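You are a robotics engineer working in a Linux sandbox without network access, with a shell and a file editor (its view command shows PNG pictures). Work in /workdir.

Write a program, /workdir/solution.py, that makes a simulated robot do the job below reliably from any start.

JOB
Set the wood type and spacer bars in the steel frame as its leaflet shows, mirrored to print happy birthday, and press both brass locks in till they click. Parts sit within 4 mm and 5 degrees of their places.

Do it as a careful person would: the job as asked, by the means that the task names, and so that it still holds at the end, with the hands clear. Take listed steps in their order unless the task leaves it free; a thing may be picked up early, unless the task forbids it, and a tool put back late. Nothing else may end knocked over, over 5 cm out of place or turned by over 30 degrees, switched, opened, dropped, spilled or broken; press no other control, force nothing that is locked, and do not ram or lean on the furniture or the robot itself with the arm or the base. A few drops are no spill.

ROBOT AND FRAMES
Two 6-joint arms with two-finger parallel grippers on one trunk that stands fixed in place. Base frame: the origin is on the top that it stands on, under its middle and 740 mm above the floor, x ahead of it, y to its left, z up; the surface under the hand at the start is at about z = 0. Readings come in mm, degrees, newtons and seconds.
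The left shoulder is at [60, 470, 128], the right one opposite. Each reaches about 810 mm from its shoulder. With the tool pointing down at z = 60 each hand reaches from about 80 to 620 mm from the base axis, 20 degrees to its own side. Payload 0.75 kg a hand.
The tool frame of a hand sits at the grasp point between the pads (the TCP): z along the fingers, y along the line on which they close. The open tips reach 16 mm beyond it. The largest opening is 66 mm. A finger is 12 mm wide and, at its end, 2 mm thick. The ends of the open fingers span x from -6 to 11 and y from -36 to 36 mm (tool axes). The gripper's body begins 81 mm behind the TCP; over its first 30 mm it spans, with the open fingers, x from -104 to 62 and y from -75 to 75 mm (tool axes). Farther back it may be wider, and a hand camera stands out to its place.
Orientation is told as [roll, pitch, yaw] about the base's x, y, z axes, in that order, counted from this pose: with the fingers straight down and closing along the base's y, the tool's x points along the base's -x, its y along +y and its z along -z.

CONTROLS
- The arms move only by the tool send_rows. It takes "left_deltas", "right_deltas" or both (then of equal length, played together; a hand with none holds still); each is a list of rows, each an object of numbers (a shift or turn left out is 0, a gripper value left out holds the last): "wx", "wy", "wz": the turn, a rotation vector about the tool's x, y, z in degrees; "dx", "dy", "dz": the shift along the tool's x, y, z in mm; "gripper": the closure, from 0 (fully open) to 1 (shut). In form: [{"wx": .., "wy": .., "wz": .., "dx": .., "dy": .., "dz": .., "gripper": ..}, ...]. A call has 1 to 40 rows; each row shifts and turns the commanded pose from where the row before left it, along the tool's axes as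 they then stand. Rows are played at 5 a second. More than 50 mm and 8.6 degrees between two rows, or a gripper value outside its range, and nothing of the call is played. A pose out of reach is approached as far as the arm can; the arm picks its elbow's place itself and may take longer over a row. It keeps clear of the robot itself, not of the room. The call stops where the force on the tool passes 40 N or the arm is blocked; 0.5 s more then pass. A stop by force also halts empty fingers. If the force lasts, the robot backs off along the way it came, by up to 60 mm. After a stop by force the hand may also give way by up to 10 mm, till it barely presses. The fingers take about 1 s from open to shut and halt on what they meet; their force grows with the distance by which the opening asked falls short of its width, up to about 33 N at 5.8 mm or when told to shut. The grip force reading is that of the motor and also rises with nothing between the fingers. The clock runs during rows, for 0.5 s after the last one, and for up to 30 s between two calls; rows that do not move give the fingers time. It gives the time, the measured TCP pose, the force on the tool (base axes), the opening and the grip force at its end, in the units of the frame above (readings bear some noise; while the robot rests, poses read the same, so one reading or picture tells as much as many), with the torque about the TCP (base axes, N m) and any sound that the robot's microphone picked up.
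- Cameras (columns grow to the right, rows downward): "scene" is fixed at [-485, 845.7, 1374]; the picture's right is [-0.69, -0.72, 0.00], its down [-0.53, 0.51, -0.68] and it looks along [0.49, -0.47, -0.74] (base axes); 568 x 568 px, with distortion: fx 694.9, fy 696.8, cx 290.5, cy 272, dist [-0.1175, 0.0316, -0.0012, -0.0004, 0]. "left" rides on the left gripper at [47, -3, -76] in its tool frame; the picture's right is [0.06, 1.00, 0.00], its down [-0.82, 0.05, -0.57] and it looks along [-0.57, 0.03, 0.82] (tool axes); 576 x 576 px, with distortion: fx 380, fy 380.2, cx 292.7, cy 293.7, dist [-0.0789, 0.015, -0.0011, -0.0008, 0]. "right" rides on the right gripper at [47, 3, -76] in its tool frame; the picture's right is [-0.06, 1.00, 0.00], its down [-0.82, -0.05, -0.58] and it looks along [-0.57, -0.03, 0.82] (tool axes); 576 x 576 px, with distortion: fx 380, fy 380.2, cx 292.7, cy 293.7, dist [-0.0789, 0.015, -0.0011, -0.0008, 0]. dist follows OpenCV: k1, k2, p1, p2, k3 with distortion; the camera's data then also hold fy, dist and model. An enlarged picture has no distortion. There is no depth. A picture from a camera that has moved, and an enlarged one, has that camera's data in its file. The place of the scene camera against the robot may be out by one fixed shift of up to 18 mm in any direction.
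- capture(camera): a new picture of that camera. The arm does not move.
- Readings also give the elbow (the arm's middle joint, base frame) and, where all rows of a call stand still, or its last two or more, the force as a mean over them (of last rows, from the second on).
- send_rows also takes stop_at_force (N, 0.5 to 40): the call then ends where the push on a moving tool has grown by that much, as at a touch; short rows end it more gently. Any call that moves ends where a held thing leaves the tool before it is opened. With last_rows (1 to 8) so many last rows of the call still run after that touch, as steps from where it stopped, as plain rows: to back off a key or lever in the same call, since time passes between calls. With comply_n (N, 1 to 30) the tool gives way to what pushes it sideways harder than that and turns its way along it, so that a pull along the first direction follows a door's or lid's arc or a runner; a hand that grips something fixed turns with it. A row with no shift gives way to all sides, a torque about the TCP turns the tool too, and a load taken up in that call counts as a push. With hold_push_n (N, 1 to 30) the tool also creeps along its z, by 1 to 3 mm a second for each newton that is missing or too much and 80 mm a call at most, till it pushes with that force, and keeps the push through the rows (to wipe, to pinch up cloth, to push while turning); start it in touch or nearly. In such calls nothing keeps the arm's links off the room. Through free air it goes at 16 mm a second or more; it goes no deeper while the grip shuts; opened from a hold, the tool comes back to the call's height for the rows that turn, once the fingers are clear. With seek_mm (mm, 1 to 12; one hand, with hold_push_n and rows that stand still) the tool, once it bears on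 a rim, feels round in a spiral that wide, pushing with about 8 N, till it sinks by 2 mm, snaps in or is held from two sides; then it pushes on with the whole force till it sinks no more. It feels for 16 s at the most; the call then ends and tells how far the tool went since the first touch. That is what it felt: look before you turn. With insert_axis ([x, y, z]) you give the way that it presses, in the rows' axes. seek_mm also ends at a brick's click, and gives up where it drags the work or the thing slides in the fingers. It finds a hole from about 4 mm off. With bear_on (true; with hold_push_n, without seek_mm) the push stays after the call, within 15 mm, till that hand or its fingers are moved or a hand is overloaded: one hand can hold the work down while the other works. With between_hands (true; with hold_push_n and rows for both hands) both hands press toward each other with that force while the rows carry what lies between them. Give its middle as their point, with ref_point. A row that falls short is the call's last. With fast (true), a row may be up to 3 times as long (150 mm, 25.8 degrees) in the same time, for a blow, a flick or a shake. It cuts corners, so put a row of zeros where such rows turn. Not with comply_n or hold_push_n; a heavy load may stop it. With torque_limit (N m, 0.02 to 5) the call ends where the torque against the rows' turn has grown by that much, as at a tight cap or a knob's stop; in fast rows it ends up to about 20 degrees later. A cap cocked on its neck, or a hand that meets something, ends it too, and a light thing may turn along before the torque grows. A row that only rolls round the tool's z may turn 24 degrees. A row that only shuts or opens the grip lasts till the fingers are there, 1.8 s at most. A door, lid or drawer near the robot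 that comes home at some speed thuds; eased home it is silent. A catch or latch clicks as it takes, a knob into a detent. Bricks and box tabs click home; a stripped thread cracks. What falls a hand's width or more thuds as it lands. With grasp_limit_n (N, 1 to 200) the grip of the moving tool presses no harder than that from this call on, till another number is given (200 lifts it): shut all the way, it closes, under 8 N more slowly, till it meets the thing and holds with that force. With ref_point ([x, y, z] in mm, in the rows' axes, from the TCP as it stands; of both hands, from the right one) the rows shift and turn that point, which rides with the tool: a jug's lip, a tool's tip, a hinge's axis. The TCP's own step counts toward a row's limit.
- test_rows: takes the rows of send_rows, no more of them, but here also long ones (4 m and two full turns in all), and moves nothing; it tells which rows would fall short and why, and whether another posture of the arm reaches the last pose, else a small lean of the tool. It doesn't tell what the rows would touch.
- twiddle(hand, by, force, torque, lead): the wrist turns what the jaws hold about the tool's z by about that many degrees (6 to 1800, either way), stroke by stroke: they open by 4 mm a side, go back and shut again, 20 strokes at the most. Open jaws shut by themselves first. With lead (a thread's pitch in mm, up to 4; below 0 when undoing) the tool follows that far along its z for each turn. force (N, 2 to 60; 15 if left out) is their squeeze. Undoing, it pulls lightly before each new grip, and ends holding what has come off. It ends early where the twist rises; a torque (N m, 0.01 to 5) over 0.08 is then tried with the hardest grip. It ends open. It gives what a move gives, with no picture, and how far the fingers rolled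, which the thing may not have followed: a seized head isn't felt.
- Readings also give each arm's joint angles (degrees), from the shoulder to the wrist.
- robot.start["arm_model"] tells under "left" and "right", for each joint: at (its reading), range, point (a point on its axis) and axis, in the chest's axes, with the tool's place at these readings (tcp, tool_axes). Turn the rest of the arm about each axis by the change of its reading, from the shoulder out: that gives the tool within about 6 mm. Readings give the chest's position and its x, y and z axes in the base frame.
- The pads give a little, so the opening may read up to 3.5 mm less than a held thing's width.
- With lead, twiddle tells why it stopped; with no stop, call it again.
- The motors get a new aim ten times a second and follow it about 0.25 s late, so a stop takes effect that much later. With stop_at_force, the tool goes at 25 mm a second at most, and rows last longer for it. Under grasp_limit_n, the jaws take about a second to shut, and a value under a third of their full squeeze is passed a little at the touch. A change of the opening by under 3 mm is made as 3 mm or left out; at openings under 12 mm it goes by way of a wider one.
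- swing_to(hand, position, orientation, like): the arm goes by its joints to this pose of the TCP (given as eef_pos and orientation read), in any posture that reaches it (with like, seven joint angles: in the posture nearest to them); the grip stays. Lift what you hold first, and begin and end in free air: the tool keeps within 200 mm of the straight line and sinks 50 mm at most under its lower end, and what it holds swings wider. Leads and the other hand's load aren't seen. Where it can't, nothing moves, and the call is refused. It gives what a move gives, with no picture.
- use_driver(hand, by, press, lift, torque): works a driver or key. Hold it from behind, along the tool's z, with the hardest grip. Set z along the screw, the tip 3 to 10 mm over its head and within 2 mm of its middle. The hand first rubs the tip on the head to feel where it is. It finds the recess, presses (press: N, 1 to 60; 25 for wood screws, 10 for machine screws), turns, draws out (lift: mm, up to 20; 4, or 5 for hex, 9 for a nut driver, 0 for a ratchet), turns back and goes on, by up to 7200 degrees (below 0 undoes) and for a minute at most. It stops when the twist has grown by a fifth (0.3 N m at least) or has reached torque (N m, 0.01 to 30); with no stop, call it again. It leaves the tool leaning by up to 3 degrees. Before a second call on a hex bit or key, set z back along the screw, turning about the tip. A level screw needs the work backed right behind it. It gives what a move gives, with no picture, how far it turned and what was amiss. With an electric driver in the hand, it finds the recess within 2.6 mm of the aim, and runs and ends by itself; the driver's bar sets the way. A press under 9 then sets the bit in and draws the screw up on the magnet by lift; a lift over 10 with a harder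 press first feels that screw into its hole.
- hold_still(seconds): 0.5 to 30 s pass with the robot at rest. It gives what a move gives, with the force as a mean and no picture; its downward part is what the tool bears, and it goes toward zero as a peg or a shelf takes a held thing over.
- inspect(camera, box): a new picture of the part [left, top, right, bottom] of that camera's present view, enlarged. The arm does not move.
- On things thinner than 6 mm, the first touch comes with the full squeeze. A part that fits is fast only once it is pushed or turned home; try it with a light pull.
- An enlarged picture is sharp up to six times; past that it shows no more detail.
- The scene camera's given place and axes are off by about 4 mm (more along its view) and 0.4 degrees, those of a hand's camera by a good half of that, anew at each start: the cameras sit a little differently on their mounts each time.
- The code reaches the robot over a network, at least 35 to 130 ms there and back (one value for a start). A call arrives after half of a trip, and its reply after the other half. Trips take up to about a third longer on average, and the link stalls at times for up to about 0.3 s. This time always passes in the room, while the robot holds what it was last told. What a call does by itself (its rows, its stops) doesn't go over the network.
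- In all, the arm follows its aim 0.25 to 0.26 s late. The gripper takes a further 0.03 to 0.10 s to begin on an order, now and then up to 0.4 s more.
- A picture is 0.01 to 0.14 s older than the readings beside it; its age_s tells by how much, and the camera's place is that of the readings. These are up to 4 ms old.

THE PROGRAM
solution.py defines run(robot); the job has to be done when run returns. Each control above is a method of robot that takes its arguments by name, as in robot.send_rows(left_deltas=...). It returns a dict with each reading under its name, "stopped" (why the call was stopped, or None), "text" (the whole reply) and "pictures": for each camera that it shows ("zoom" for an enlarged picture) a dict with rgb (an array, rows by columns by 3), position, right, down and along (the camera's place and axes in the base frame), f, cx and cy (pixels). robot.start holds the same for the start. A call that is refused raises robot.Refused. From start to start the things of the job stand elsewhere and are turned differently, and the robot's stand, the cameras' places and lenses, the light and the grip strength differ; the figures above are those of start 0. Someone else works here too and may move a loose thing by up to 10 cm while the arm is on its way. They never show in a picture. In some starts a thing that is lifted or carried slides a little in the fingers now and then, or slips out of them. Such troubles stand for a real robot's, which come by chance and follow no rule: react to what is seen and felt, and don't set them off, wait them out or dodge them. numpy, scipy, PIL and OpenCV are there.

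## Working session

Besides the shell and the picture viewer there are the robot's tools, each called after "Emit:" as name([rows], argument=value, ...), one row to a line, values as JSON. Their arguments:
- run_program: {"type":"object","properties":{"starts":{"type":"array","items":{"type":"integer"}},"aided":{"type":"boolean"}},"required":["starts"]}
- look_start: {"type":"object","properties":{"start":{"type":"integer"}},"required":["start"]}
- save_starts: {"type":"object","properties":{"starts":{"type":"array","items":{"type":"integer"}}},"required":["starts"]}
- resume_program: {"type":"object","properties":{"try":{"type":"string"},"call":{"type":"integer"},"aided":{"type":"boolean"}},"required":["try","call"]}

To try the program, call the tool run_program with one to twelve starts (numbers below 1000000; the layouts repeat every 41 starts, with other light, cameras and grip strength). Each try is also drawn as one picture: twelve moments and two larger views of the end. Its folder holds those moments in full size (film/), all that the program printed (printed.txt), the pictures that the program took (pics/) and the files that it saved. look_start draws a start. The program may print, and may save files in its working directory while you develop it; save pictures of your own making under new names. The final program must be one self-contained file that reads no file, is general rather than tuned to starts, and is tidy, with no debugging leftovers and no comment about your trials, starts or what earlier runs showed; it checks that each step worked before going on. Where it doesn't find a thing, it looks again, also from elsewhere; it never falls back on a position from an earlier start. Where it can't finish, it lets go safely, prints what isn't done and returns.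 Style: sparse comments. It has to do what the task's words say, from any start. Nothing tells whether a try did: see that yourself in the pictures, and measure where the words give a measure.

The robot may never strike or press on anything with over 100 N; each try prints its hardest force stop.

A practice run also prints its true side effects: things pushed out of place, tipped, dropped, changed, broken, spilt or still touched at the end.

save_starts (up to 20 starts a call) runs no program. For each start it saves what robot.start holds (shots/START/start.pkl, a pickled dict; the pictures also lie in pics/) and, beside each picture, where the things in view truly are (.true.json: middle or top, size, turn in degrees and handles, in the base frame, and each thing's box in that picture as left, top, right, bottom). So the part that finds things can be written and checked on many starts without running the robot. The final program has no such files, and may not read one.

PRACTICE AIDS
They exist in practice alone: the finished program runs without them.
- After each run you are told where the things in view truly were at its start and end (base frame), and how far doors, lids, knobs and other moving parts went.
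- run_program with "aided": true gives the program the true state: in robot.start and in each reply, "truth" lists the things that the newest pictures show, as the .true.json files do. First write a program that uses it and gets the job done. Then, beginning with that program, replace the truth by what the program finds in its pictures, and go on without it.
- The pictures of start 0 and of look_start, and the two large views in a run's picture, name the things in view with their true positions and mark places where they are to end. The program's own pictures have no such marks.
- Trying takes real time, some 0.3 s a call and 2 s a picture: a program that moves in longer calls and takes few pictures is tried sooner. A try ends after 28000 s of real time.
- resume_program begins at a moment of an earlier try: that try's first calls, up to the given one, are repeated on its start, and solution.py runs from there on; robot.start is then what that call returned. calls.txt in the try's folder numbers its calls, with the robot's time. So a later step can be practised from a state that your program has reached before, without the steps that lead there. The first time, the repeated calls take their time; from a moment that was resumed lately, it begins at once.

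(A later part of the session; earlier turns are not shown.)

```bash
cd /workdir/w; cat src/c_wfind.py src/d_arm.py
```

```text
RESTS = dict(up=EYE, side=Rx(90), other_side=Rx(-90), end=Ry(90), other_end=Ry(-90), down=Rx(180))
YAWS = np.array([pose(Rz(a)) for a in range(0, 360, 12)])


class Thing:
    def __init__(self, part, T, score=0.0, slot=None):
        self.part, self.T, self.score, self.slot = part, T, score, slot
        self.lead, self.quality, self.whole, self.close, self.tries, self.slide = 0.0, 0.0, 1.0, False, 0, 0.0

    @property
    def p(self):
        return self.T[:3, 3]

    @property
    def box(self):
        return self.T @ self.part.bulk[0], self.part.bulk[1]

    @property
    def upright(self):
        return self.T[2, 2] > 0.75

    @property
    def strength(self):
        return self.score / dict(block=125, lock=170, bar=450)[self.part.kind]

    @property
    def sure(self):
        return self.strength > 1 and self.lead > 20 and self.whole > 0.9

    def overlaps(self, other):
        mine, its = (apply(t.T, 0.5 * t.part.rim[0] * (1, 1.8 if t.part.kind == "bar" else 1, 1)) for t in (self, other))
        rise = (other.p - self.p) * EYE[2]
        return min(distance(mine + rise, other.box).min(), distance(its - rise, self.box).min()) < 0

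    def like(self, other):
        """Whether the two would be handled alike."""
        same_way = angle(self.T[:3, 2], other.T[:3, 2]) < 40 or self.part.kind == "bar"
        if not (self.upright or other.upright):
            return same_way and self.part.kind == other.part.kind
        turned = self.T[:3, 0] @ other.T[:3, 0]
        return same_way and self.part is other.part and (abs(turned) if self.part.twofold else turned) > 0.8


def step(x, low, high):
    return np.clip((x - low) / (high - low), 0, 1)


class Finder(Plan):
    """Finds parts in a view by trying their edges, ink and colours at all likely poses."""

    def __init__(self, view, centre, reach, rests_at):
        super().__init__(view, centre, SLAB + 14, reach, 1.0)
        self.rests_at = rests_at
        L = cv2.GaussianBlur(np.log(self.warp(view.rgb).astype(np.float32) + 10), (0, 0), 0.8)
        red, yellow = L[..., 0] - L[..., 1], 2.2 * L[..., 1] - L[..., 2] - 1.2 * L[..., 0]
        usual = np.median(yellow[self.free > 0]) if self.free.any() else 0.0
        yellow = yellow - usual
        grey = L[..., :2].mean(2)
        dark = np.tanh(cv2.morphologyEx(grey, cv2.MORPH_BLACKHAT, np.ones((11, 11), np.uint8)) / 0.3)
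        brass = step(yellow, 0.3, 0.55)
        glare = step(L[..., 1], 5.45, 5.53)
        ruddy = cv2.morphologyEx((red - 0.8 * yellow) * self.free, cv2.MORPH_TOPHAT, np.ones((35, 35), np.uint8))
        self.orange = step(ruddy, 0.1, 0.22) * step(L[..., 0], 4.2, 4.6) * step(-yellow, -0.06, 0) * self.free
        dull = 1 - step(L[..., 0], 3.6, 4.3)
        wood = 0.6 * step(yellow, 0, 0.12) - 0.2 - 0.8 * dark - brass - self.orange - dull
        colours = [wood, 2 * dark - 0.7, 1.2 * brass + 0.4 * glare * (1 - brass) - 0.4 - dull, 1.2 * self.orange - 0.6]
        busy = [cv2.blur(cv2.blur(np.maximum(m - 0.25, 0), (37, 37)), (21, 21)) for m in self.maps]
        self.busy = np.max([np.sqrt(np.abs(busy[k] * busy[k + 4])) for k in range(4)], 0) * self.free
        self.maps = (np.array([m - 0.3 for m in self.maps] + colours) * self.free).astype(np.float32)

    def probes(self, part, T):
        """For poses T of a part: where to look in which map, and with what weight."""
        R, p = T[:, :3, :3].transpose(0, 2, 1), T[:, None, :3, 3]
        eye = (self.view.eye - p) @ T[:, :3, :3]
        P, D = part.rim
        seen = ((np.abs(P) > part.half - 0.01) & (np.sign(P) * eye > np.abs(P))).any(2)
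        uv, k = self.edges(P @ R + p, D @ R)
        length = np.sqrt(1 - (unit(eye - P) * D).sum(2) ** 2) * 8 * part.half.sum() / len(P)
        S = part.spots
        area = np.maximum((unit(eye - S[:, :3]) * S[:, 3:6]).sum(2), 0) * S[:, 6] * 0.2
        kind = np.broadcast_to(S[:, 7].astype(int), area.shape)
        return np.hstack([uv, self.flat(S[:, :3] @ R + p)]), np.hstack([k, kind]), np.hstack([seen * length, area])

    def scan(self, part, T, reach, stride):
        """The best level shift of each pose, with its score."""
        uv, k, w = self.probes(part, T)
        order = np.argsort(w == 0, axis=1, kind="stable")[:, :(w > 0).sum(1).max()]
        pick = np.arange(len(T))[:, None], order
        uv, k, w = np.round(uv[pick]).astype(int) - reach, k[pick], w[pick].astype(np.float32)
        w *= ((uv >= 0) & (uv < self.size - 2 * reach)).all(2)
        uv = np.clip(uv, 0, self.size - 2 * reach - 1)
        windows = sliding_window_view(self.maps, (2 * reach + 1,) * 2, (1, 2))[..., ::stride, ::stride]
        n = windows.shape[-1]
        score = (w[:, None] @ windows[k, uv[..., 1], uv[..., 0]].reshape(*k.shape, -1))[:, 0]
        best, T = score.argmax(1), T.copy()
        T[:, :2, 3] += np.column_stack([best % n, best // n]) * stride - reach
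        return score.max(1), T

    def likeness(self, part, T):
        """How well a part's face shows its letter or its ribs."""
        facing = unit(self.view.eye - apply(T, (0, 0, part.half[2]))) @ T[:3, 2]
        if part.kind == "bar" or facing < 0.2:
            return 0
        if part.kind == "block":
            (match,), (seen,) = self.view.letter_match(part, T[None])
            return 150 * facing * seen * (match - 0.6) * (seen >= 0.3)
        u = np.arange(-17.5, 17.5, 0.5)
        P = apply(T, grid((-2.5, 0, 2.5), u, part.half[2:]))
        seen = self.view.sees(P).mean()
        line = sample(self.view.log, self.view.project(P)[None])[0, :, 1].reshape(3, -1).mean(0)
        line = line - np.polyval(np.polyfit(u, line, 3), u)
        ribs = abs(line @ np.exp(2j * np.pi * u / 5)) / len(u) / (line.std() + 0.02)
        return 200 * min(2 * facing, 1) * seen * (ribs - 0.22) * (seen >= 0.3)

    def settle(self, part, T, others, loose):
        """Fits a part to the edges and scores it."""
        A = np.kron(np.eye(2), T[:3, :3].T)
        cov = A @ doubt(3, 3, 1.5 + loose / 3, loose, loose, 5) @ A.T
        k = self.view.f / norm(self.view.eye - T[:3, 3])
        fit = self.view.fit(part, T, cov, (1.5 * k, k, max(1, 0.6 * k), max(0.8, 0.4 * k)), others)
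        uv, k, w = self.probes(part, fit.T[None])
        colour = [sample(self.maps[c], uv[:, k[0] == c])[0] @ w[0, k[0] == c] for c in set(k[0]) if c >= WOOD]
        body = fit.seen[:part.body].sum()
        edges = (fit.match[:body] - 0.35).sum() * 8 * part.half.sum() / part.body + (fit.match[body:] - 0.35).sum()
        off = untwist(inv(T) @ fit.T)
        thing = Thing(part, fit.T, edges + sum(colour) + self.likeness(part, fit.T) - off @ inv(cov) @ off)
        thing.quality = fit.quality
        thing.whole = self.view.sees(apply(fit.T, part.P[:part.body])).mean()
        return thing

    def identify(self, uv, any_rest=False, others=()):
        """The best explanation of what lies near a point of the plan."""
        xy = self.origin + uv
        tries = []
        for lean, ground, loose in self.rests_at(xy):
            for part in PARTS.values():
                if part.kind == "bar":
                    continue
                rests = ["up"]
                if part.kind == "lock":
                    rests += ["end", "side"] if any_rest else ["end"]
                elif part.name in ("I", "H", "flower") and loose < 2:
                    rests += ["side", "end", "down"] if any_rest else ["side"]
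                elif any_rest and loose < 2:
                    rests += ["side", "other_side"]
                T = np.vstack([shift(*xy, ground + part.drop(RESTS[rest])) @ pose(lean)
                               @ YAWS[:15 if part.twofold and rest in ("up", "down") or part.kind == "lock" else 30] @ pose(RESTS[rest])
                               for rest in rests])
                score, T = self.scan(part, T, 14, 2)
                tries += [(score[i], part, T[i], loose) for i in np.argsort(-score)[:4]]
        tries.sort(key=lambda t: -t[0])
        if tries[0][0] < 25:
            return None
        closer = []
        for _, part, T, loose in tries[:24]:
            turns = np.array([pose(Rz(a) @ T[:3, :3], T[:3, 3]) for a in (-6, -3, 0, 3, 6)])
            score, turns = self.scan(part, turns, 3, 1)
            closer.append((score.max(), part, turns[score.argmax()], loose))
        closer.sort(key=lambda t: -t[0])
        things = [self.settle(part, T, others, loose) for _, part, T, loose in closer[:7]]
        return self.best(things + [self.turned_over(t) for t in things if t.part.kind == "lock"])

    def turned_over(self, thing):
        other = copy.copy(thing)
        other.T = thing.T @ pose(Ry(180))
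        other.score += self.likeness(thing.part, other.T) - self.likeness(thing.part, thing.T)
        return other

    @staticmethod
    def best(things):
        best = max(things, key=lambda t: t.score)
        best.lead = best.score - max([t.score for t in things if not best.like(t)] + [0.6 * best.score])
        return best

    def bars(self):
        bar, out = PARTS["bar"], []
        n, labels = cv2.connectedComponents(cv2.morphologyEx((self.orange > 0.5).astype(np.uint8), cv2.MORPH_OPEN, np.ones((5, 5))))
        for label in range(1, n):
            uv = np.argwhere(labels == label)[:, ::-1]
            if len(uv) < 700:
                continue
            axis = np.linalg.eigh(np.cov(uv.T))[1][:, 1]
            mid = self.origin + uv.mean(0)
            if any(distance(np.r_[mid, t.p[2]], t.box) < 5 for t in out):
                continue
            yaw, rests, tries = np.degrees(np.arctan2(-axis[0], axis[1])), self.rests_at(mid), []
            rests += [(EYE, SLAB / 2, 3.0) for _, ground, _ in rests if ground == 0]
            for (lean, ground, loose), rest in itertools.product(rests, (EYE, Ry(90))):
                T = [pose(lean @ Rz(yaw + a) @ rest, (*mid, ground + bar.drop(rest))) @ shift(y=s)
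                     for a in (-6, -3, 0, 3, 6) for s in range(-66, 67, 12)]
                score, T = self.scan(bar, np.array(T), 6, 2)
                if score.max() > 40:
                    tries.append(self.settle(bar, T[score.argmax()], (), loose))
            out += [self.best(tries)] if tries else []
        return [t for t in out if t.score > 200 and t.quality > 0.4]

    def fallen(self, part, uv, drop):
        """The best pose of a part that came to rest anyhow near a point of the plan; drop sets poses down on the ground."""
        if part.kind == "bar":
            T = [pose(Rz(a) @ Rx(b) @ Ry(c)) @ shift(y=d) for a, b, c, d in grid(range(0, 180, 4), (-7, 0, 7), (-25, 0, 25), range(-72, 73, 24))]
        else:
            leans = [EYE] + [turn(a * Rz(d)[:, 0]) for a in (20, 38) for d in range(0, 360, 45)]
            T = [pose(lean @ Rz(a) @ rest) for lean in leans for a in range(0, 360, 15) for rest in RESTS.values()]
        T = shift(*self.origin + uv, self.z) @ np.array(T)
        nods = np.array([pose(turn(a)) for a in np.vstack([[0, 0, 0], EYE, -EYE]) * (2.5 if part.kind == "bar" else 7)])
        for reach, stride, keep in ((14, 2, 60), (4, 1, 30), (3, 1, 12)):
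            score, T = map(np.concatenate, zip(*[self.scan(part, drop(T[i:i + 200]), reach, stride) for i in range(0, len(T), 200)]))
            best = T[np.argsort(-score - 8 * (np.abs(T[:, 2, :3]).max(1) > 0.997))[:keep]]
            T = (best[:, None] @ nods).reshape(-1, 4, 4)
        return max((self.settle(part, T, (), 4.0) for T in drop(best)), key=lambda t: t.score)

    def confirm(self, thing, others=()):
        """A known thing, fitted anew."""
        T = np.array([pose(Rz(a) @ thing.T[:3, :3], thing.p) for a in (-3, 0, 3)])
        score, T = self.scan(thing.part, T, 6, 1)
        return self.settle(thing.part, T[score.argmax()], others, 1.5)

    def outline(self, box):
        hull = cv2.convexHull(np.round(self.flat(corners(box))).astype(np.int32))
        return cv2.fillConvexPoly(np.zeros((self.size,) * 2, np.uint8), hull, 1)

    def erase(self, thing):
        mask = self.outline(thing.box)
        self.maps[:, cv2.erode(mask, np.ones((5, 5))) > 0] = -0.1
        self.busy[cv2.dilate(mask, np.ones((17, 17))) > 0] = 0

    def everything(self, any_rest=False, seeds=()):
        found = self.bars()
        for thing in found:
            self.erase(thing)
        seeds = [np.round(p[:2] - self.origin).astype(int) for p in seeds]
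        while seeds or self.busy.max() > 0.022:
            uv = seeds.pop() if seeds else np.array(np.unravel_index(self.busy.argmax(), self.busy.shape)[::-1])
            thing = self.identify(uv, any_rest)
            cv2.circle(self.busy, uv.tolist(), 18, 0, -1)
            if thing and thing.score > 25 and not thing.sure and np.abs(thing.p[:2] - self.origin - uv).max() > 10:
                again = self.identify(np.round(thing.p[:2] - self.origin), any_rest)
                thing = again if again and again.score > thing.score else thing
            if thing and thing.score > 40:
                found.append(thing)
                self.erase(thing)
        return found


UPPER, FORE, HAND, BEND = 305.85, 300.0, 199.75, 11.23
LIMITS = np.array([[-120, 76.5], [-104, 70], [2, 178], [-175, 175], [-105, 126], [-175, 175.0]])
EASY = np.array([[-113, 75], [-97, 65], [28, 158], [-110, 110], [12, 121], [-168, 168.0]])


def adjoint(T):
    """Carries a small shift and turn (mm, degrees) out of T's axes."""
    R, p = T[:3, :3], T[:3, 3]
    A = np.zeros((6, 6))
    A[:3, :3] = A[3:, 3:] = R
    A[:3, 3:] = np.radians(np.cross(p, R.T).T)
    return A


class Model:
    """An arm's kinematics, and how its true place differs from its readings, learnt from pictures of the frame."""

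    SPREAD = np.array([15, 2, 2, 4, 3, 4] + [100, 100, 3] + [0.3, 0.3, 0.3] + [0.4, 0.4, 0.4])
    NOISE = doubt(0.6, 0.6, 0.6, 0.15, 0.15, 0.15)

    def __init__(self, side):
        self.side = s = side
        self.shoulder = np.array([60, 470 * s, 128.0])
        axes = [[0.0598 * s, -0.8166, -0.5742], [0.9982, 0.0489 * s, 0.0344 * s], [0, -0.5752, 0.818]]
        self.mount = pose(Rotation.from_matrix(axes).as_matrix(), (47, -3 * s, -76))
        self.x, self.cov = np.zeros(len(self.SPREAD)), np.diag(self.SPREAD ** 2)
        self.sightings = []

    def chain(self, q):
        A = Rz(-self.side * q[0])
        B = A @ Ry(q[1] + q[2])
        C = B @ Rz(-self.side * q[3])
        R = C @ Ry(q[4]) @ Rz(-self.side * q[5])
        elbow = self.shoulder + UPPER * (A @ Ry(q[1] + BEND))[:, 2]
        wrist = elbow + FORE * B[:, 2]
        axes = np.array([-self.side * A[:, 2], A[:, 1], A[:, 1], -self.side * B[:, 2], C[:, 1], -self.side * R[:, 2]])
        return pose(R, wrist + HAND * R[:, 2]), axes, np.array([self.shoulder] * 2 + [elbow] + [wrist] * 3)

    def forward(self, q):
        return self.chain(q)[0]

    def inverse(self, T):
        R, s = T[:3, :3], self.side
        w = T[:3, 3] - HAND * R[:, 2] - self.shoulder
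        c = (w @ w - UPPER ** 2 - FORE ** 2) / (2 * UPPER * FORE)
        if abs(c) > 1:
            return None
        e = np.arccos(c)
        q0 = -s * np.degrees(np.arctan2(w[1], w[0]))
        q1 = np.degrees(np.arctan2(np.hypot(w[0], w[1]), w[2]) - np.arctan2(FORE * np.sin(e), UPPER + FORE * c)) - BEND
        q2 = np.degrees(e) + BEND
        M = (Rz(-s * q0) @ Ry(q1 + q2)).T @ R
        wrist = -s * np.arctan2(M[1, 2], M[0, 2]), np.arccos(np.clip(M[2, 2], -1, 1)), -s * np.arctan2(M[2, 1], -M[2, 0])
        return np.r_[q0, q1, q2, np.degrees(wrist)]

    def loads(self, q):
        """How far each joint's outer mass hangs off its axis."""
        T, axes, points = self.chain(q)
        lever = np.cross(T[:3, 3] - 100 * T[:3, 2] - points, (0, 0, -1))
        out = np.zeros((6, 3))
        out[[1, 2, 3, 4], [0, 1, 2, 2]] = ((lever * axes).sum(1) / (0.1, 400, 300, 100, 100, 100))[1:5]
        return out

    def tool(self, q):
        return shift(*self.x[6:9]) @ self.forward(q + self.x[:6] + self.loads(q) @ self.x[12:])

    def joints(self, T):
        """The joint readings at which the tool truly stands at T."""
        q = self.inverse(shift(*-self.x[6:9]) @ T)
        return None if q is None else q - self.x[:6] - self.loads(q - self.x[:6]) @ self.x[12:]

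    def camera(self, q):
        """The camera's pose, and how it moves (in its own axes) with each learnt value."""
        load = self.loads(q)
        T, axes, points = self.chain(q + self.x[:6] + load @ self.x[12:])
        C = T @ self.mount @ pose(turn(self.x[9:12]))
        R, J = C[:3, :3], np.zeros((6, len(self.x)))
        J[:3, :6], J[3:, :6] = np.radians(np.cross(axes, C[:3, 3] - points) @ R).T, (axes @ R).T
        J[:3, 6:9], J[3:, 9:12], J[:, 12:] = R.T, EYE, J[:, :6] @ load
        return shift(*self.x[6:9]) @ C, J

    def camera_doubt(self, q):
        J = self.camera(q)[1]
        return J @ self.cov @ J.T + self.NOISE

    def learn(self, q, C, info):
        """Takes in that the camera stood at C, as sure as info says."""
        self.sightings.append((q, C, inv(inv(info + 1e-6 * np.eye(6)) + self.NOISE)))
        self.solve(3)

    def solve(self, rounds):
        for _ in range(rounds):
            A, b = np.diag(self.SPREAD ** -2.0), -self.x / self.SPREAD ** 2
            for i, (q, C, weight) in enumerate(self.sightings):
                model, J = self.camera(q)
                r = untwist(inv(model) @ C)
                if len(self.sightings) > 4:
                    weight = weight / (1 + r @ weight @ r / 30)
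                A, b = A + J.T @ weight @ J, b + J.T @ weight @ r
            self.cov = inv(A)
            self.x = self.x + self.cov @ b


BODY = np.vstack([
    grid(np.linspace(-40, 62, 7), np.linspace(-75, 75, 9), (-81,)), grid((-40, 10, 62), (-75, 0, 75), (-115,)),
    grid((-60, -80, -104), np.linspace(-45, 45, 5), (-88,)), grid((-104,), (-45, 0, 45), (-135,)),
    grid((40, 55), (-20, 0, 20), (-74,)), grid((-45, 45), (-45, 45), (-160, -200, -235))])
FINGER = np.array([(x, y, 16 - d) for d in (0, 4, 9, 15, 22, 30, 40, 52, 66, 82) for y in (0.04 * d, 1.5 + 0.32 * d)
                   for x in np.linspace(-1.5 - 0.17 * d, 8.6 + 0.24 * d, 3)])


def fingers(opening):
    one = FINGER + (0, opening / 2, 0)
    return np.vstack([one, one * (1, -1, 1)])


class Arm(Model):
    """Moves an arm. Weight and friction leave each joint short of its aim, so aims lead by that much."""

    PLAY = np.array([0.32, 0.1, 0.42, 0.13, 0.08, 0.28])
    SAG = np.array([0.97, 0.6, 0.48])

    def __init__(self, robot, name):
        super().__init__(1 if name == "left" else -1)
        self.robot, self.name = robot, name
        self.read(robot.start)
        self.goal, self.aim, self.adrift = self.q, self.aim_for(self.q), False
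        self.held, self.lost, self.clicks = None, None, 0

    @property
    def T(self):
        return self.tool(self.q)

    def read(self, reply):
        R = Rotation.from_euler("xyz", reply[self.name + "_orientation"], degrees=True).as_matrix()
        self.q = self.inverse(pose(R @ DOWN, reply[self.name + "_eef_pos"]))
        if self.q is None:
            self.q = np.delete(np.array(reply[self.name + "_joint angles"], float), 2)
        self.opening = reply[self.name + "_opening"]
        self.reply = reply

    def reaches(self, T, ease=0):
        """The joints for a pose if it lies within the arm's easy range, by ease degrees."""
        q = self.joints(T)
        spare = ease * np.array([0.25, 0.5, 1, 1, 1, 1])
        return q if q is not None and (q > EASY[:, 0] + spare).all() and (q < EASY[:, 1] - spare).all() else None

    def cramped(self, q):
        p = self.forward(q)[:3, 3]
        return p[0] < 190 or norm(p[:2] - self.shoulder[:2]) < 215 or q[2] > 138

    def objection(self, qs):
        """Why the robot, which keeps clear of itself, would cut a path short, if it would."""
        if not any(self.cramped(q) for q in qs):
            return None
        text = self.robot.test_rows(**{self.name + "_deltas": self.rows(qs)})["text"]
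        return text if "fall short" in text else None

    def aim_for(self, q):
        return self.forward(q - self.loads(q) @ self.SAG)

    def rows(self, qs):
        aim, rows = self.aim, []
        for q in qs:
            T = self.aim_for(q)
            rows.append(dict(zip(("dx", "dy", "dz", "wx", "wy", "wz"), untwist(inv(aim) @ T).round(5).tolist())))
            aim = T
        return rows

    def send(self, rows, **options):
        try:
            self.read(self.robot.send_rows(**{self.name + "_deltas": rows}, **options))
        except self.robot.Refused as reason:
            raise Mishap(f"a move was refused: {reason}")
        self.clicks += any(sound in str(self.reply.get("heard")) for sound in ("snap", "click"))
        if self.reply["stopped"]:
            self.goal, self.aim, self.adrift = self.q, self.aim_for(self.q), True
        if self.held and self.opening < self.held.width - 6:
            self.lost, self.held = Thing(self.held.part, self.T @ inv(self.held.G)), None
            raise Mishap(f"the {self.lost.part.name} slipped out of the hand")
        if self.reply["stopped"]:
            raise Mishap("the arm was stopped")

    def follow(self, qs, openings=(), touching=False, **options):
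        """Plays joint waypoints, and openings given with the numbers of their rows."""
        aims, lead, last = [], np.zeros(6), self.goal
        for q in qs:
            lead = np.clip(lead + (q - last) / 0.03, -1, 1)
            aims.append(q + lead * (self.PLAY + 0.5 * np.abs(self.loads(q)[:, 0])))
            last = q
        rows = self.rows(aims + [aims[-1], aims[-1], last])
        for i, opening in openings:
            rows[i]["gripper"] = float(np.clip(1 - opening / 66, 0, 1))
        for i in range(0, len(rows), 40):
            self.send(rows[i:i + 40], **options)
        self.goal, self.aim = last, self.aim_for(last)
        off = self.T[:3, 3] - self.tool(last)[:3, 3]
        held_up = 11 < norm(off) < 25 and off[2] > -0.4 * norm(off) and not options.get("fast")
        if not touching and not held_up:
            trust = 1.0 if self.adrift or np.abs(last - self.q).max() > 1.7 else 0.3
            self.goal, self.aim, self.adrift = self.q, self.aim_for(last + trust * (self.q - last)), False

    def swings(self, qs):
        """Waypoints along a path that is straight in the joints, eased at both ends."""
        qs = np.array([self.goal, *qs])
        fine = np.vstack([qs[:1]] + [np.linspace(a, b, 9)[1:] for a, b in zip(qs, qs[1:])])
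        poses = [self.forward(q) for q in fine]
        steps = np.array([untwist(inv(a) @ b) for a, b in zip(poses, poses[1:])])
        time = np.r_[0, np.cumsum(np.abs(np.column_stack([norm(steps[:, :3], axis=1), steps[:, 3:]]) / (38, 7, 7, 14)).max(1) + 1e-6)]
        n = int(time[-1]) + 4
        speed = np.minimum(np.minimum(np.arange(n) + 0.7, n - np.arange(n) - 0.6) / 2.2, 1)
        ticks = np.cumsum(speed) / speed.sum() * time[-1]
        return list(np.column_stack([np.interp(ticks, time, joint) for joint in fine.T]))

    def glide(self, path, pace=8, **options):
        """Goes along straight lines through true poses, pace mm a row. A number in the path is an opening to take there."""
        qs, openings, last = [], [], self.tool(self.goal)
        for T in path:
            if np.isscalar(T):
                qs += [qs[-1]] * 3 if qs else [self.goal]
                openings.append((len(qs) - 1, T))
                qs.append(qs[-1])
                continue
            d = untwist(inv(last) @ T)
            n = int(max(norm(d[:3]), 3 * norm(d[3:])) / pace) + 1
            qs += [self.joints(last @ twist(d * (i + 1) / n)) for i in range(n)]
            last = T
        if any(q is None or (q < LIMITS[:, 0]).any() or (q > LIMITS[:, 1]).any() for q in qs):
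            raise Mishap("a straight move is out of reach")
        self.follow(qs, openings, **options)

    def settle(self, path, within=2.0):
        """Goes along a path in free air, and corrects what friction has left."""
        for _ in range(4):
            self.glide(path, 10)
            path = path[-1:]
            off = untwist(inv(path[0]) @ self.T)
            if norm(off[:3]) < within and norm(off[3:]) < 0.6 * within:
                break
        if norm(off[:3]) > 5:
            raise Mishap("something is in the hand's way")

    def view(self):
        view = View(self.robot.capture(camera=self.name)["pictures"][self.name], self.camera(self.q)[0])
        view.tool = view.T @ inv(self.mount)
        for P in finger_points(self.opening, 1.0):
            view.cover(view.free, apply(view.tool, P))
        return view


def find_fingers(view, arm):
    """How far the fingers appear from where the camera's mount puts them."""
    view, shape, cov = view.unmasked(), finger_shape(arm.opening), doubt(3, 3, 3, 0.02, 0.02, 0.02)
    fits = [view.fit(shape, view.tool @ shift(x, y), cov, (6, 4, 2.5, 1.5, 1), mean=view.tool) for x, y in grid((-2, 0, 2), (-2, 0, 2))]
    return (inv(view.tool) @ max(fits, key=lambda f: f.quality).T)[:3, 3]
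```

```bash
cd /workdir/w; cat src/e_bench.py
```

```text
def octagon(x, y, apothem, top):
    return [(pose(Rz(a), (x, y, top / 2)), np.array([apothem, 0.415 * apothem, top / 2])) for a in (0, 45, 90, 135)]


ROBOT = octagon(0, 0, 55, 25) + octagon(0, 0, 30, 600)
for y in (-470, 470):
    ROBOT += octagon(60, y, 98, 14) + octagon(60, y, 68, 190)
TABLE = span(-400, 1200, -900, 900, -100, 0)


class Obstacles:
    def __init__(self, boxes):
        T = np.array([b[0] for b in boxes])
        self.R, self.p, self.half = T[:, :3, :3], T[:, :3, 3], np.array([b[1] for b in boxes])

    def gaps(self, P, among=slice(None)):
        d = np.abs((P - self.p[among, None]) @ self.R[among]) - self.half[among, None]
        return norm(np.maximum(d, 0), axis=2) + np.minimum(d.max(2), 0)

    def clearance(self, P):
        mid = P.mean(0)
        near = self.gaps(mid[None])[:, 0] < norm(P - mid, axis=1).max() + 30
        return self.gaps(P, near).min() if near.any() else 30.0

    def room(self, T, opening, spare=5):
        """How clear a hand is of everything; its body keeps some more distance than its fingers."""
        return min(self.clearance(apply(T, fingers(opening))), self.clearance(apply(T, BODY)) - spare)


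class Bench:
    """What is known of the work place, and the ways to look at it and to move about in it."""

    def __init__(self, robot):
        self.robot = robot
        self.arms = [Arm(robot, "left"), Arm(robot, "right")]
        self.frame, self.slab = None, None
        self.things, self.placed = [], []
        self.active = None

    def leaflet(self):
        x0, x1, y0, y1 = self.slab if self.slab else (0, 480, -50, 50)
        return moved(pose(Ry(15), (x1 - 2, (y0 + y1) / 2, 0)), [span(0, 120, -217, 217, 0, 340)])

    def set_parts(self):
        return [Thing(t.part, self.frame @ t.T).box for t in self.placed]

    def obstacles(self, without=None):
        boxes = [TABLE, *ROBOT, *self.leaflet(), *[t.box for t in self.things if t is not without]]
        if self.slab:
            boxes += [span(*self.slab, 0, SLAB), *moved(self.frame, FRAME.solids), *self.set_parts()]
        else:
            boxes += [span(0, 700, -600, 600, 0, 35)]
        return Obstacles(boxes)

    def rests_at(self, xy):
        """How a part may rest at a place: its lean, the ground's height, and how unsure that lean is."""
        x0, x1, y0, y1 = self.slab
        out = np.array([x0 - xy[0], xy[0] - x1, y0 - xy[1], xy[1] - y1])
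        rests = [(EYE, SLAB, 1.0)] * int(out.max() < 14) + [(EYE, 0.0, 1.0)] * int(out.max() > 0)
        if out.max() < 28:
            rests += [((Ry(-22), Ry(22), Rx(22), Rx(-22))[k], 5.5, 5.0) for k in np.flatnonzero(out > -12)]
        return rests

    def use(self, arm):
        """Clears the middle of the other arm."""
        if self.active is not arm:
            self.active = other = self.arms[arm.side > 0]
            self.travel(other, pose(DOWN, (250, other.side * 340, 230)))
            self.active = arm

    def routes(self, arm, T, opening):
        """Lists of joint waypoints from here to T that keep the hand and its load clear."""
        goal = arm.reaches(T)
        if goal is None:
            return
        obstacles, here = self.obstacles(), arm.tool(arm.goal)
        load = apply(inv(arm.held.G), arm.held.part.rim[0]) if arm.held else np.zeros((1, 3))

        def room(q):
            T = arm.tool(q)
            return min(obstacles.room(T, max(opening, arm.opening)), obstacles.clearance(apply(T, load)))

        def lifted(T, z, reach=None):
            p = T[:3, 3] if reach is None else arm.shoulder + reach * unit((T[:3, 3] - arm.shoulder) * (1, 1, 0))
            return arm.reaches(pose(T[:3, :3], (*p[:2], max(z, T[2, 3]))))

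        hubs = [arm.reaches(pose(Rz(arm.side * a) @ DOWN, (300, arm.side * 230, z))) for z in (120, 190) for a in (0, -90, 90)]
        ways = [[]] + [[lifted(here, z), lifted(T, z)] for z in (100, 140, 200)]
        ways += [[lifted(here, z), lifted(here, z, 330), *via, lifted(T, z, 330), lifted(T, z)]
                 for via in [[]] + [[hub] for hub in hubs] for z in (110, 190)]
        first, last, tight = room(arm.goal), room(goal), []
        for way in ways:
            qs = [arm.goal] + [q for q in way if q is not None] + [goal]
            path = np.vstack([np.linspace(a, b, int(np.abs(b - a) @ (0.5, 0.5, 0.4, 0.2, 0.2, 0.1)) + 2) for a, b in zip(qs, qs[1:])])
            gone = np.minimum(first - 1 + 0.8 * np.abs(path - path[0]).sum(1), last - 1 + 0.8 * np.abs(path - goal).sum(1))
            worst = min(room(q) - min(18, need) for q, need in zip(path, gone))
            if worst >= 0:
                yield arm.swings(qs[1:])
            elif worst > -13:
                tight.append((-worst, qs[1:]))
        for _, qs in sorted(tight, key=lambda t: t[0]):
            yield arm.swings(qs)

    def route(self, arm, T, opening, onward=()):
        """The first route that the robot accepts, as well as the poses to be taken after it."""
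        for qs in itertools.islice(self.routes(arm, T, opening), 8):
            objection = arm.objection(qs[::len(qs) // 30 + 1] + qs[-1:] + [arm.joints(T) for T in onward])
            if objection is None:
                return qs
            if "no clear posture" in objection:
                break
        return None

    def travel(self, arm, T, opening=None):
        self.use(arm)
        qs = self.route(arm, T, opening or 0)
        if qs is None:
            raise Mishap("no clear way for the arm")
        arm.follow(qs, [] if opening is None else [(0, opening)], fast=True)
        if norm(arm.T[:3, 3] - T[:3, 3]) > 20:
            raise Mishap("the arm did not get through")

    def outlooks(self, arm, point, far, toward=EYE[2]):
        """Hand poses from which the camera sees a point from about the given side, best first."""
        ray = arm.mount[:3, :3] @ unit(np.array([0, -0.28, 1]))
        found = []
        for yaw, tilt in itertools.product(range(0, 360, 15), range(-30, 31, 10)):
            R = Rz(yaw) @ Ry(tilt) @ DOWN
            T = pose(R, point - R @ (far * ray + arm.mount[:3, 3]))
            q = arm.reaches(T, 4)
            if q is not None and abs(q[3]) < 80:
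                found.append((angle(-R @ ray, toward) + 0.03 * np.abs(q - arm.q).sum(), T))
        obstacles = self.obstacles()
        return ((cost, T) for cost, T in sorted(found, key=lambda f: f[0]) if obstacles.room(T, 66) > 15)

    def look(self, arm, point, far, toward=EYE[2]):
        for _, T in itertools.islice(self.outlooks(arm, point, far, toward), 0, 60, 3):
            try:
                self.travel(arm, T, None if arm.held else 66)
                return arm.view()
            except Mishap:
                if arm.lost:
                    raise
        return None

    def nearest_arm(self, p):
        return self.arms[int(p[1] < 0)]

    def calibrate(self, arm):
        """Learns from several pictures of the frame where the hand and its camera truly are."""
        s = arm.side
        guesses = [(300, 0), (320, 110 * s), (320, -90 * s), (220, 0), (400, 0)]
        for guess in ([] if self.frame is None else [self.frame[:2, 3]]) + guesses:
            view = self.look(arm, np.array([guess[0], guess[1] + 30 * s, 20]), 310)
            fit = view and search_frame(view, guess)
            if fit and fit.quality > 0.5 and len(fit.match) > 130:
                break
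        else:
            raise Failure("the steel frame is not to be seen")
        if self.frame is None:
            self.frame = level(fit.T, SLAB)
        tips = []
        for step in ((0, 60, 130, -90, 0), (0, 40, 120, 0, 0), (0, 30, 120, 90, 25), (0, -20, 95, 90, 25), None):
            if fit.quality > 0.5:
                A = adjoint(inv(fit.T) @ view.T)
                tips.append(find_fingers(view, arm))
                arm.learn(arm.q, self.frame @ inv(fit.T) @ view.T, A.T @ fit.info @ A / 10)
            if step is None:
                break
            x, y, z, yaw, tilt = step
            T = self.frame @ pose(Rz(s * yaw) @ Ry(tilt) @ DOWN, (x, s * y, z))
            self.travel(arm, next(M @ T for M in (shift(y=s * d) for d in range(0, 200, 20)) if arm.reaches(M @ T, 5) is not None))
            view = arm.view()
            fit = max(search_frame(view, self.frame[:2, 3], 40), track(view, FRAME, self.frame, doubt(9, 9, 9, 3, 3, 3), spread=3.0),
                      key=lambda f: f.score)
        if len(tips) < 4:
            raise Failure("the frame's pictures disagree")
        arm.mount = shift(*-np.median(tips, 0)) @ arm.mount
        arm.solve(3)

    def align(self):
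        """Turns and shifts all that was learnt so that the two shoulders stand where they truly do."""
        left, right = feet = [arm.shoulder + arm.x[6:9] * (1, 1, 0) for arm in self.arms]
        yaw = np.degrees(np.arctan2(*(left - right)[:2]))
        M = shift(*(self.arms[0].shoulder + self.arms[1].shoulder) / 2) @ pose(Rz(yaw)) @ shift(*-(left + right) / 2)
        self.frame = M @ self.frame
        for arm, foot in zip(self.arms, feet):
            arm.x[0] -= arm.side * yaw
            arm.x[6:8] = (apply(M, foot) - arm.shoulder)[:2]

    def measure_slab(self, views):
        """The slab's sides are where grey turns to the table's colour."""
        centre, reach, mm = self.frame[:2, 3], 560, 2.0
        sums, counts = 0, 0
        for view in views:
            plan = Plan(view, centre, SLAB, reach, mm)
            red = plan.warp(view.log[..., 0] - view.log[..., 1])
            xy = np.dstack(np.meshgrid(*[np.arange(plan.size) * mm] * 2)) + plan.origin
            good = cv2.erode(plan.free, np.ones((7, 7))) * (norm(xy - view.eye[:2], axis=2) < 260)
            slopes = np.array([cv2.Sobel(red, -1, 1, 0, ksize=5), cv2.Sobel(red, -1, 0, 1, ksize=5)])
            sums, counts = sums + np.tanh(slopes / 4) * good, counts + good
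        slopes, offsets = sums / np.maximum(counts, 1), np.arange(plan.size) * mm - reach
        sides = []
        for axis, (least, across) in enumerate(((95, 380), (200, 120))):
            band = np.abs(offsets) < across
            profile = slopes[0][band].sum(0) if axis == 0 else slopes[1][:, band].sum(1)
            sides += [centre[axis] + offsets[(s * profile * (s * offsets > least) * (s * offsets < 2.6 * least)).argmax()] for s in (-1, 1)]
        self.slab = tuple(sides)

    def notice(self, view, centre, reach, target=None):
        """Brings the list of loose things up to date from a picture."""
        for box in [*ROBOT, *self.leaflet(), *moved(self.frame, [span(-82, 82, -98, 98, 0, RIM)]), *self.set_parts()]:
            view.cover(view.free, corners(box))
        finder = Finder(view, centre, reach, self.rests_at)
        kept = []
        for thing in self.things:
            P = apply(thing.T, thing.part.rim[0])
            others = [t.box for t in self.things if t is not thing]
            inside = (np.abs(finder.flat(P) - finder.size / 2) < finder.size / 2 - 8).all(1)
            shown = (view.sees(P) & inside & ~hidden(P, view.eye, others)).mean()
            if thing is target or shown > 0.6 and not thing.sure:
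                if shown < 0.8:
                    kept.append(thing)
                continue
            if shown > 0.8 and finder.confirm(thing, others).score < 0.4 * min(thing.score, 150):
                continue
            kept.append(thing)
            if thing.sure:
                finder.erase(thing)
        weak = [t for t in self.things if t not in kept and not t.sure and t is not target]
        seeds = [target.p] if target and target.part.kind != "bar" else []
        found = [t for t in finder.everything(target is not None, seeds) if -30 < t.p[0] < 640 and abs(t.p[1]) < 580
                 and norm((t.p - self.nearest_arm(t.p).shoulder)[:2]) > 115]
        for thing in found:
            ray = view.eye - thing.p
            sunk = min(ground for _, ground, _ in self.rests_at(thing.p)) - corners(thing.box)[:, 2].min() - 0.7
            thing.T = shift(*ray / ray[2] * np.clip(sunk, 0, 3)) @ thing.T
            thing.close = norm(ray) < 210 and thing.whole > 0.9
        if target in kept and any(t.overlaps(target) and t.whole > 0.6 and t.score > 0.5 * target.score for t in found):
            kept.remove(target)
        self.things = []
        rivals = kept + found + [t for t in weak if t.score > 80 and any(t.overlaps(f) for f in found)]
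        for thing in sorted(rivals, key=lambda t: -t.strength * (2 if t.close and t in found else 1)):
            if not any(thing.overlaps(t) for t in self.things):
                self.things.append(thing)
        return [t for t in found if t in self.things]

    def survey_views(self, arm, turn=0):
        spots = ((470, 90), (470, 310), (310, 390), (140, 320), (100, 150), (290, 200))
        toward = unit(np.array([np.cos(2.1 * turn), np.sin(2.1 * turn), 3])) if turn else EYE[2]
        for x, y in spots:
            view = self.look(arm, np.array([x, arm.side * y, 20.0]), 300, toward)
            if view:
                yield view

    def explore(self):
        for arm in self.arms:
            self.calibrate(arm)
        self.align()
        views = [view for arm in self.arms[::-1] for view in self.survey_views(arm)]
        self.measure_slab(views)
        for view in views:
            self.notice(view, view.eye, 250)
```

```bash
cd /workdir/w; cat src/f_fetch.py
```

```text
PADS = 1.1  # by how much the opening reads less than a held part's width


def above(T, height):
    return shift(z=height) @ T


def pad_at(R, point):
    """The tool pose with axes R that has the middle of its pads' ends at a point."""
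    return pose(R, point) @ shift(-3.8, 0, -11)


def leaning(side, tilt):
    """Tool axes that close along x and lean to the arm's own side, with the camera looking down."""
    return Rz(90 * side) @ Ry(tilt) @ DOWN


def inset(part, R, height):
    """How far toward +y the pads have to lie so that no finger juts out over the block set before."""
    edges = np.array([(x, 0, 16 - d) for d in range(25) for x in (-1.5 - 0.17 * d, 8.6 + 0.24 * d)])
    P = apply(pad_at(R, (0, 0, height)), edges)
    return max(0, 2 - part.half[1] - P[P[:, 2] < part.half[2] + 0.5, 1].min())


def strain(arm, q, T):
    """How awkward a posture is: twisted, stretched out, or close to the arm's own foot."""
    near = 205 - norm((T[:3, 3] - 100 * T[:3, 2] - arm.shoulder)[:2])
    return abs(q[3]) / 25 + abs(q[5]) / 100 + max(0, 42 - q[2], q[2] - 142) / 2 + max(0, near) / 3 - arm.side * T[1, 3] / 40


def released(part, T):
    """How a part comes to lie on the slab when it is let go at T."""
    return level(T, SLAB + part.half[2]) if T[2, 2] > 0.75 else T


class Grasp:
    def __init__(self, arm, thing, T, G, opening):
        self.arm, self.thing, self.part, self.G, self.opening, self.rest = arm, thing, thing.part, G, opening, None
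        self.T, self.tries = T @ G, 0

    @property
    def width(self):
        return 2 * self.part.half[np.abs(self.G[:3, 1]).argmax()]


class Fetcher(Bench):
    """Gets a part into a hand the way it has to be held, setting it down and turning it first where needed."""

    def __init__(self, robot):
        super().__init__(robot)
        self.tried = []

    def opening_for(self, arm, T, width, obstacles, least, ease=0):
        if arm.reaches(T, ease) is None or arm.reaches(above(T, 60), ease) is None:
            return None
        for gap in (16, 11, 7):
            opening = min(width + gap, 66)
            if all(obstacles.room(above(T, z), opening) > least for z in (0, 14, 35)):
                return opening
        return None

    def direct_grasps(self, thing, place, obstacles, least, ease=0):
        """Grasps with which a part can be set in its place."""
        part, options = thing.part, []
        for arm, flip, tilt in itertools.product(self.arms, (0, 180)[:1 + part.twofold], (25, 18, 32, 10)):
            R, top = leaning(arm.side, tilt), part.half[2]
            if part.kind == "bar":
                pads = [(abs(y - 36) / 4, (0, arm.side * y, top - 3)) for y in (36, 48, 24)]
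            elif part.kind == "lock":
                pads = [(0, (0, 0, top - 3))]
            else:
                pads = [(3 * k + 0.8 * inset(part, R, z), (0, inset(part, R, z), z)) for k, z in enumerate((top - 4.5, top - 2.5))]
            for cost, pad in pads:
                T, G = thing.T @ pose(Rz(flip)), pad_at(R, pad)
                q = arm.reaches(T @ G, ease)
                if q is not None:
                    options.append((cost + abs(tilt - 24) / 4 + strain(arm, q, T @ G) - (arm is self.active), arm, T, G))
        for _, arm, T, G in sorted(options, key=lambda o: o[0]):
            if all(arm.reaches(place @ shift(y=-12 * arm.side, z=z) @ G, 8) is not None for z in (0, 60)):
                opening = self.opening_for(arm, T @ G, 2 * part.half[0], obstacles, least, ease)
                if opening:
                    yield Grasp(arm, thing, T, G, opening)

    def other_grasps(self, thing, obstacles, flips, least, ease=0):
        """Grasps for moving a part, each with the part's axis that is to point up afterwards."""
        part, k = thing.part, np.abs(thing.T[2, :3]).argmax()
        up, options = EYE[k] * np.sign(thing.T[2, k]), []
        height = np.abs(up) @ part.half
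        slides = (0, -25, 25, -50, 50) if part.kind == "bar" else (0,)
        skews = (0,) if flips else (0, 13, -13) if part.kind == "bar" else (0, 20, -20)
        for axis, s in itertools.product(range(3), (-1, 1)):
            if axis == k or part.half[axis] > 26:
                continue
            y = s * EYE[axis]
            x = np.cross(y, -up)
            turns = [(new, tilt) for new, tilts in ((x, (-50, -55, -45)), (-x, (40, 35, 45))) for tilt in tilts if new[2] > up[2]]
            for new, tilt in turns if flips else [(up, t) for t in (0, 15, -15, 30, -30, -45, -55)]:
                for arm, lift, slide, skew in itertools.product(self.arms, (0, 3, 6), slides, skews):
                    pad = up * (max(9.5 - height if flips else height - 6, 0) + lift) + x * slide
                    if pad @ up > height - (1 if flips else -1):
                        continue
                    T = thing.T @ pose(turn(skew * (x if part.kind == "bar" else up)))
                    G = pad_at(np.column_stack([x, y, -up]) @ Ry(tilt), pad)
                    q = arm.reaches(T @ G, ease)
                    if q is not None:
                        cost = 1.5 * lift + abs(slide) / 5 + abs(skew) / 2 + 2 * (axis > 0) + strain(arm, q, T @ G)
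                        options.append((cost + (abs(tilt + 5) - 45 if flips else tilt) ** 2 / 150, arm, T, G, new))
        for _, arm, T, G, new in sorted(options, key=lambda o: o[0]):
            across = np.abs((T @ G)[:3, 1] @ thing.T[:3, :3]) @ part.bulk[1]
            opening = self.opening_for(arm, T @ G, 2 * across, obstacles, least, ease)
            if opening:
                yield Grasp(arm, thing, T, G, opening), new

    def righting_grasps(self, thing, obstacles, least, ease=0):
        """Grasps for turning a lying part face up. A bar on its narrow side is only tipped till it falls over."""
        if thing.part.kind != "bar":
            return self.other_grasps(thing, obstacles, True, least, ease)
        return ((grasp, unit(0.78 * up + EYE[2])) for grasp, up in self.other_grasps(thing, obstacles, False, least, ease)
                if abs(grasp.G[1, 2]) < 0.1 and apply(grasp.G, (0, 0, 16)) @ up > 0)

    def resting_places(self, grasp, up, obstacles):
        """Free places and turns on the slab where a grasp can leave its part with the given axis up."""
        arm, part, R = grasp.arm, grasp.part, Rotation.align_vectors(EYE[2], up)[0].as_matrix()
        x0, x1, y0, y1 = self.slab
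        spots = grid(np.arange(x0 + 35, x1 - 60, 25), np.arange(y0 + 35, y1 - 30, 25), (SLAB + 45,))
        clutter = Obstacles([t.box for t in self.things if t is not grasp.thing] + moved(self.frame, FRAME.solids))
        free = clutter.gaps(spots - (0, 0, 32)).min(0)
        cost = norm(spots[:, :2] - (290, 170 * arm.side), axis=1) / 6 - np.minimum(free, 75)
        used = []
        for spot in spots[np.argsort(cost)]:
            if len(used) < 10 and all(norm(spot - u) > 55 for u in used):
                used.append(spot)
                poses = [pose(Rz(a) @ R, (*spot[:2], SLAB + part.drop(R))) for a in range(0, 360, 15)]
                joints = [(arm.reaches(T @ grasp.G, 3), T) for T in poses]
                for _, T in sorted([(abs(q[3]) + abs(q[5]) / 5, T) for q, T in joints if q is not None], key=lambda c: c[0]):
                    if clutter.clearance(apply(T, part.rim[0])) > 15 and self.opening_for(arm, T @ grasp.G, grasp.width, obstacles, 0.8):
                        yield T

    def plan(self, thing, place):
        """The next grasp on a thing's way to its place; one that can't set it there has a place to rest it."""
        obstacles = self.obstacles(thing)
        for least in (0.8, -1.5, -5):
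            if thing.upright:
                for grasp in self.direct_grasps(thing, place, obstacles, least):
                    if self.allowed(grasp):
                        return grasp
            righting = () if thing.upright else self.righting_grasps(thing, obstacles, least - 0.8)
            for grasps in (righting, self.other_grasps(thing, obstacles, False, least)):
                for grasp, up in itertools.islice(filter(lambda g: self.allowed(g[0]), grasps), 5):
                    for T in itertools.islice(self.resting_places(grasp, up, obstacles), 60):
                        turned = (released(thing.part, pose(Rz(a) @ T[:3, :3], T[:3, 3])) for a in (-6, 6))
                        if all(self.handy(Thing(thing.part, M), place, obstacles) for M in turned):
                            grasp.rest = T
                            return grasp
        return None

    def handy(self, thing, place, obstacles):
        """Whether a thing is easily taken on from where it lies."""
        if thing.upright:
            grasps = self.direct_grasps(thing, place, obstacles, 3, 7)
        else:
            grasps = (grasp for grasp, _ in self.righting_grasps(thing, obstacles, 0.8, 7))
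        return any(not g.arm.cramped(g.arm.joints(g.T)) for g in grasps)

    def allowed(self, grasp):
        """Whether a grasp has not been tried in vain, and keeps clear enough of the robot's own body."""
        arm, T = grasp.arm, grasp.T
        if sum(norm(untwist(inv(old) @ T)) < 14 for old in self.tried) > 1:
            return False
        if not arm.cramped(arm.joints(T)):
            return True
        self.use(arm)
        inward = shift(*5 * unit((arm.shoulder - T[:3, 3]) * (1, 1, 0))) @ T
        return self.route(arm, above(T, 60), 66, [above(T, 30), T, inward]) is not None

    def choose(self, name):
        """The thing to go for next: the part itself, or else whatever may turn out to be it."""
        part = PARTS[name]

        def rank(t):
            if t.part is part and (t.upright or part.kind != "block"):
                return 3 - t.tries + min(t.strength, 1.2) * 1.5 + t.upright / 2 + t.strength / 100
            if t.part.kind == part.kind == "block" and not t.upright:
                return 2.5 - t.tries - abs(t.part.half[1] - part.half[1]) / 100 + (t.score > 85)
            return -9 if t.close else 1.5 - t.tries - t.sure - t.score / 1000

        best = max(self.things, key=rank, default=None)
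        return best if best and rank(best) > 0.5 else None

    def inspect(self, thing, grasp):
        """Looks closely at a thing, at a bar so that both its ends show, and returns what lies there now."""
        bar = thing.part.kind == "bar"
        if not bar and thing.upright and grasp and grasp.T[2, 2] < -0.7 and grasp.T[2, 0] > -0.1 and not thing.tries:
            self.travel(grasp.arm, above(grasp.T, 60), 66)
            view = grasp.arm.view()
        else:
            arm, far = grasp.arm if grasp else self.nearest_arm(thing.p), 230 if bar else 160
            toward = EYE[2] + 0.35 * thing.tries * Rz(130 * thing.tries)[:, 0]
            if not (thing.upright or bar):
                face = thing.T[:3, 2]
                sides = [toward + 0.75 * s * face for s in (1, -1)]
                toward = min(sides, key=lambda d: next(self.outlooks(arm, thing.p, far, d), (99,))[0] - 4 * d @ face)
            view = self.look(arm, thing.p, far, toward)
        if view is None:
            thing.tries += 1
            return None
        found = self.notice(view, thing.p, 150 if bar else 100, thing)
        seen = next((t for t in found if t.overlaps(thing)), None)
        if seen:
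            seen.tries, seen.close = thing.tries, True
            if seen.part.kind == "bar" and (seen.whole < 0.9 or seen.strength < 0.7):
                seen.lead = 0
        elif thing in self.things:
            thing.tries += 1
        else:
            self.search_near(thing.p)
        return seen

    def search_near(self, p):
        view = self.look(self.nearest_arm(p), np.array([p[0], p[1], 20.0]), 290)
        if view:
            self.notice(view, p, 200)

    def pick(self, grasp):
        arm, thing = grasp.arm, grasp.thing
        thing.tries, thing.close = thing.tries + 1, False
        self.tried.append(grasp.T)
        if arm is not self.active or norm(untwist(inv(arm.T) @ above(grasp.T, 60)) / (2, 2, 2, 1, 1, 1)) > 12:
            self.travel(arm, above(grasp.T, 60), grasp.opening)
        arm.settle([above(grasp.T, 45), grasp.opening, above(grasp.T, 17)])
        arm.glide([grasp.T, 0], 6, touching=True)
        if abs(arm.opening + PADS - grasp.width) > 4:
            arm.glide([grasp.opening, above(grasp.T, 60)], 12)
            return False
        self.things.remove(thing)
        arm.held = grasp
        arm.glide([above(grasp.T, 60)], 12)
        return True

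    def check_grip(self, arm, view):
        """Fits the held part, which may have slid between the pads. Returns its box."""
        part, A = arm.held.part, np.kron(np.eye(2), arm.held.G[:3, :3])
        cov = A @ doubt(3, 0.7, 3, 1.5, 4, 1.5) @ A.T
        pads = moved(view.tool, [span(-4, 12, s * (arm.opening / 2 + 1), s * (arm.opening / 2 + 9), -30, 16) for s in (-1, 1)])
        bare = view.unmasked()

        def worth(fit):
            between = distance(apply(inv(fit.T) @ view.tool, grid((3.8,), (0,), (0, 8, 16))), part.bulk).min() < 0.5
            return fit.quality * between

        fit = track(bare, part, view.tool @ inv(arm.held.G), cov, pads)
        if part.kind == "bar":
            fit = max(fit, track(bare, part, fit.T @ shift(y=bare.bar_slide(fit.T)), cov, pads), key=worth)
        if worth(fit) < 0.62:
            slid = [view.tool @ shift(z=11) @ pose(Ry(a), (x, 0, z - 11)) @ inv(arm.held.G)
                    for x, z, a in grid(range(-8, 9, 4), range(-4, 13, 4), range(-24, 25, 8))]
            fits = [bare.fit(part, T, cov, (8, 5, 3, 2, 1.5, 1), pads) for T in slid]
            fit = max([fit] + [f for f in fits if worth(f) > worth(fit) + 0.1], key=lambda f: (worth(f) > 0, f.match.sum()))
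        if worth(fit) > 0.4:
            arm.held.G = inv(fit.T) @ view.tool
        arm.held.quality = fit.quality
        return Thing(part, view.tool @ inv(arm.held.G)).box

    def let_go(self, arm, gap, way=EYE[2]):
        arm.held, clear = None, shift(*24 * way) @ arm.T
        arm.glide([min(arm.opening + gap, 66), clear, above(clear, 31), 66], 8)

    def set_down(self, arm, T):
        grasp = arm.held
        self.travel(arm, above(T @ grasp.G, 40))
        self.check_grip(arm, arm.view())
        arm.settle([above(T @ grasp.G, 12)], 3)
        arm.glide([above(T @ grasp.G, -3)], 4, touching=True)
        thing = Thing(grasp.part, released(grasp.part, T), grasp.thing.score)
        self.things.append(thing)
        tipped = abs(arm.T[2, 1]) > 0.5
        self.let_go(arm, *(7, -arm.T[:3, 2]) if tipped else (12,))
        return thing

    def put_aside(self, arm):
        """Leaves the held part on the slab, whichever way up is nearest."""
        grasp, obstacles = arm.held, self.obstacles()
        ups = np.vstack([EYE, -EYE])
        for up in sorted(ups, key=lambda up: up @ grasp.G[:3, 2] - 0.2 * up[2])[:2]:
            for T in self.resting_places(grasp, up, obstacles):
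                return self.set_down(arm, T)
        raise Failure(f"there is no place to leave the {grasp.part.name}")

    def fetch(self, name, place):
        """Returns the arm that holds the named part, ready to be set in its place, or None."""
        if self.active.held:
            return self.active
        searches, staged, self.tried = 0, None, self.tried[-6:]
        for _ in range(30):
            thing, staged = staged or self.choose(name), None
            if thing is None:
                searches += 1
                if searches > 2:
                    break
                for arm in self.arms:
                    for view in self.survey_views(arm, searches):
                        self.notice(view, view.eye, 250)
                continue
            wanted = thing.part.name == name or thing.part.kind == PARTS[name].kind and not thing.upright
            seen = self.inspect(thing, self.plan(thing, place) if wanted else None)
            if seen is None or not (seen.part.name == name or seen.part.kind == PARTS[name].kind and not seen.upright):
                continue
            grasp = self.plan(seen, place) if seen.lead > 6 or seen.tries > 1 else None
            if grasp is None:
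                seen.tries += 1
            elif self.pick(grasp):
                if name == "bar" and (grasp.arm.opening + PADS < 16) != (grasp.width < 16):
                    # The grip tells that the bar lay on another side than it seemed to.
                    grasp.G = pose(Ry(90)) @ grasp.G
                    staged = self.put_aside(grasp.arm)
                elif grasp.rest is not None:
                    staged = self.set_down(grasp.arm, grasp.rest)
                else:
                    return grasp.arm
        return None
```

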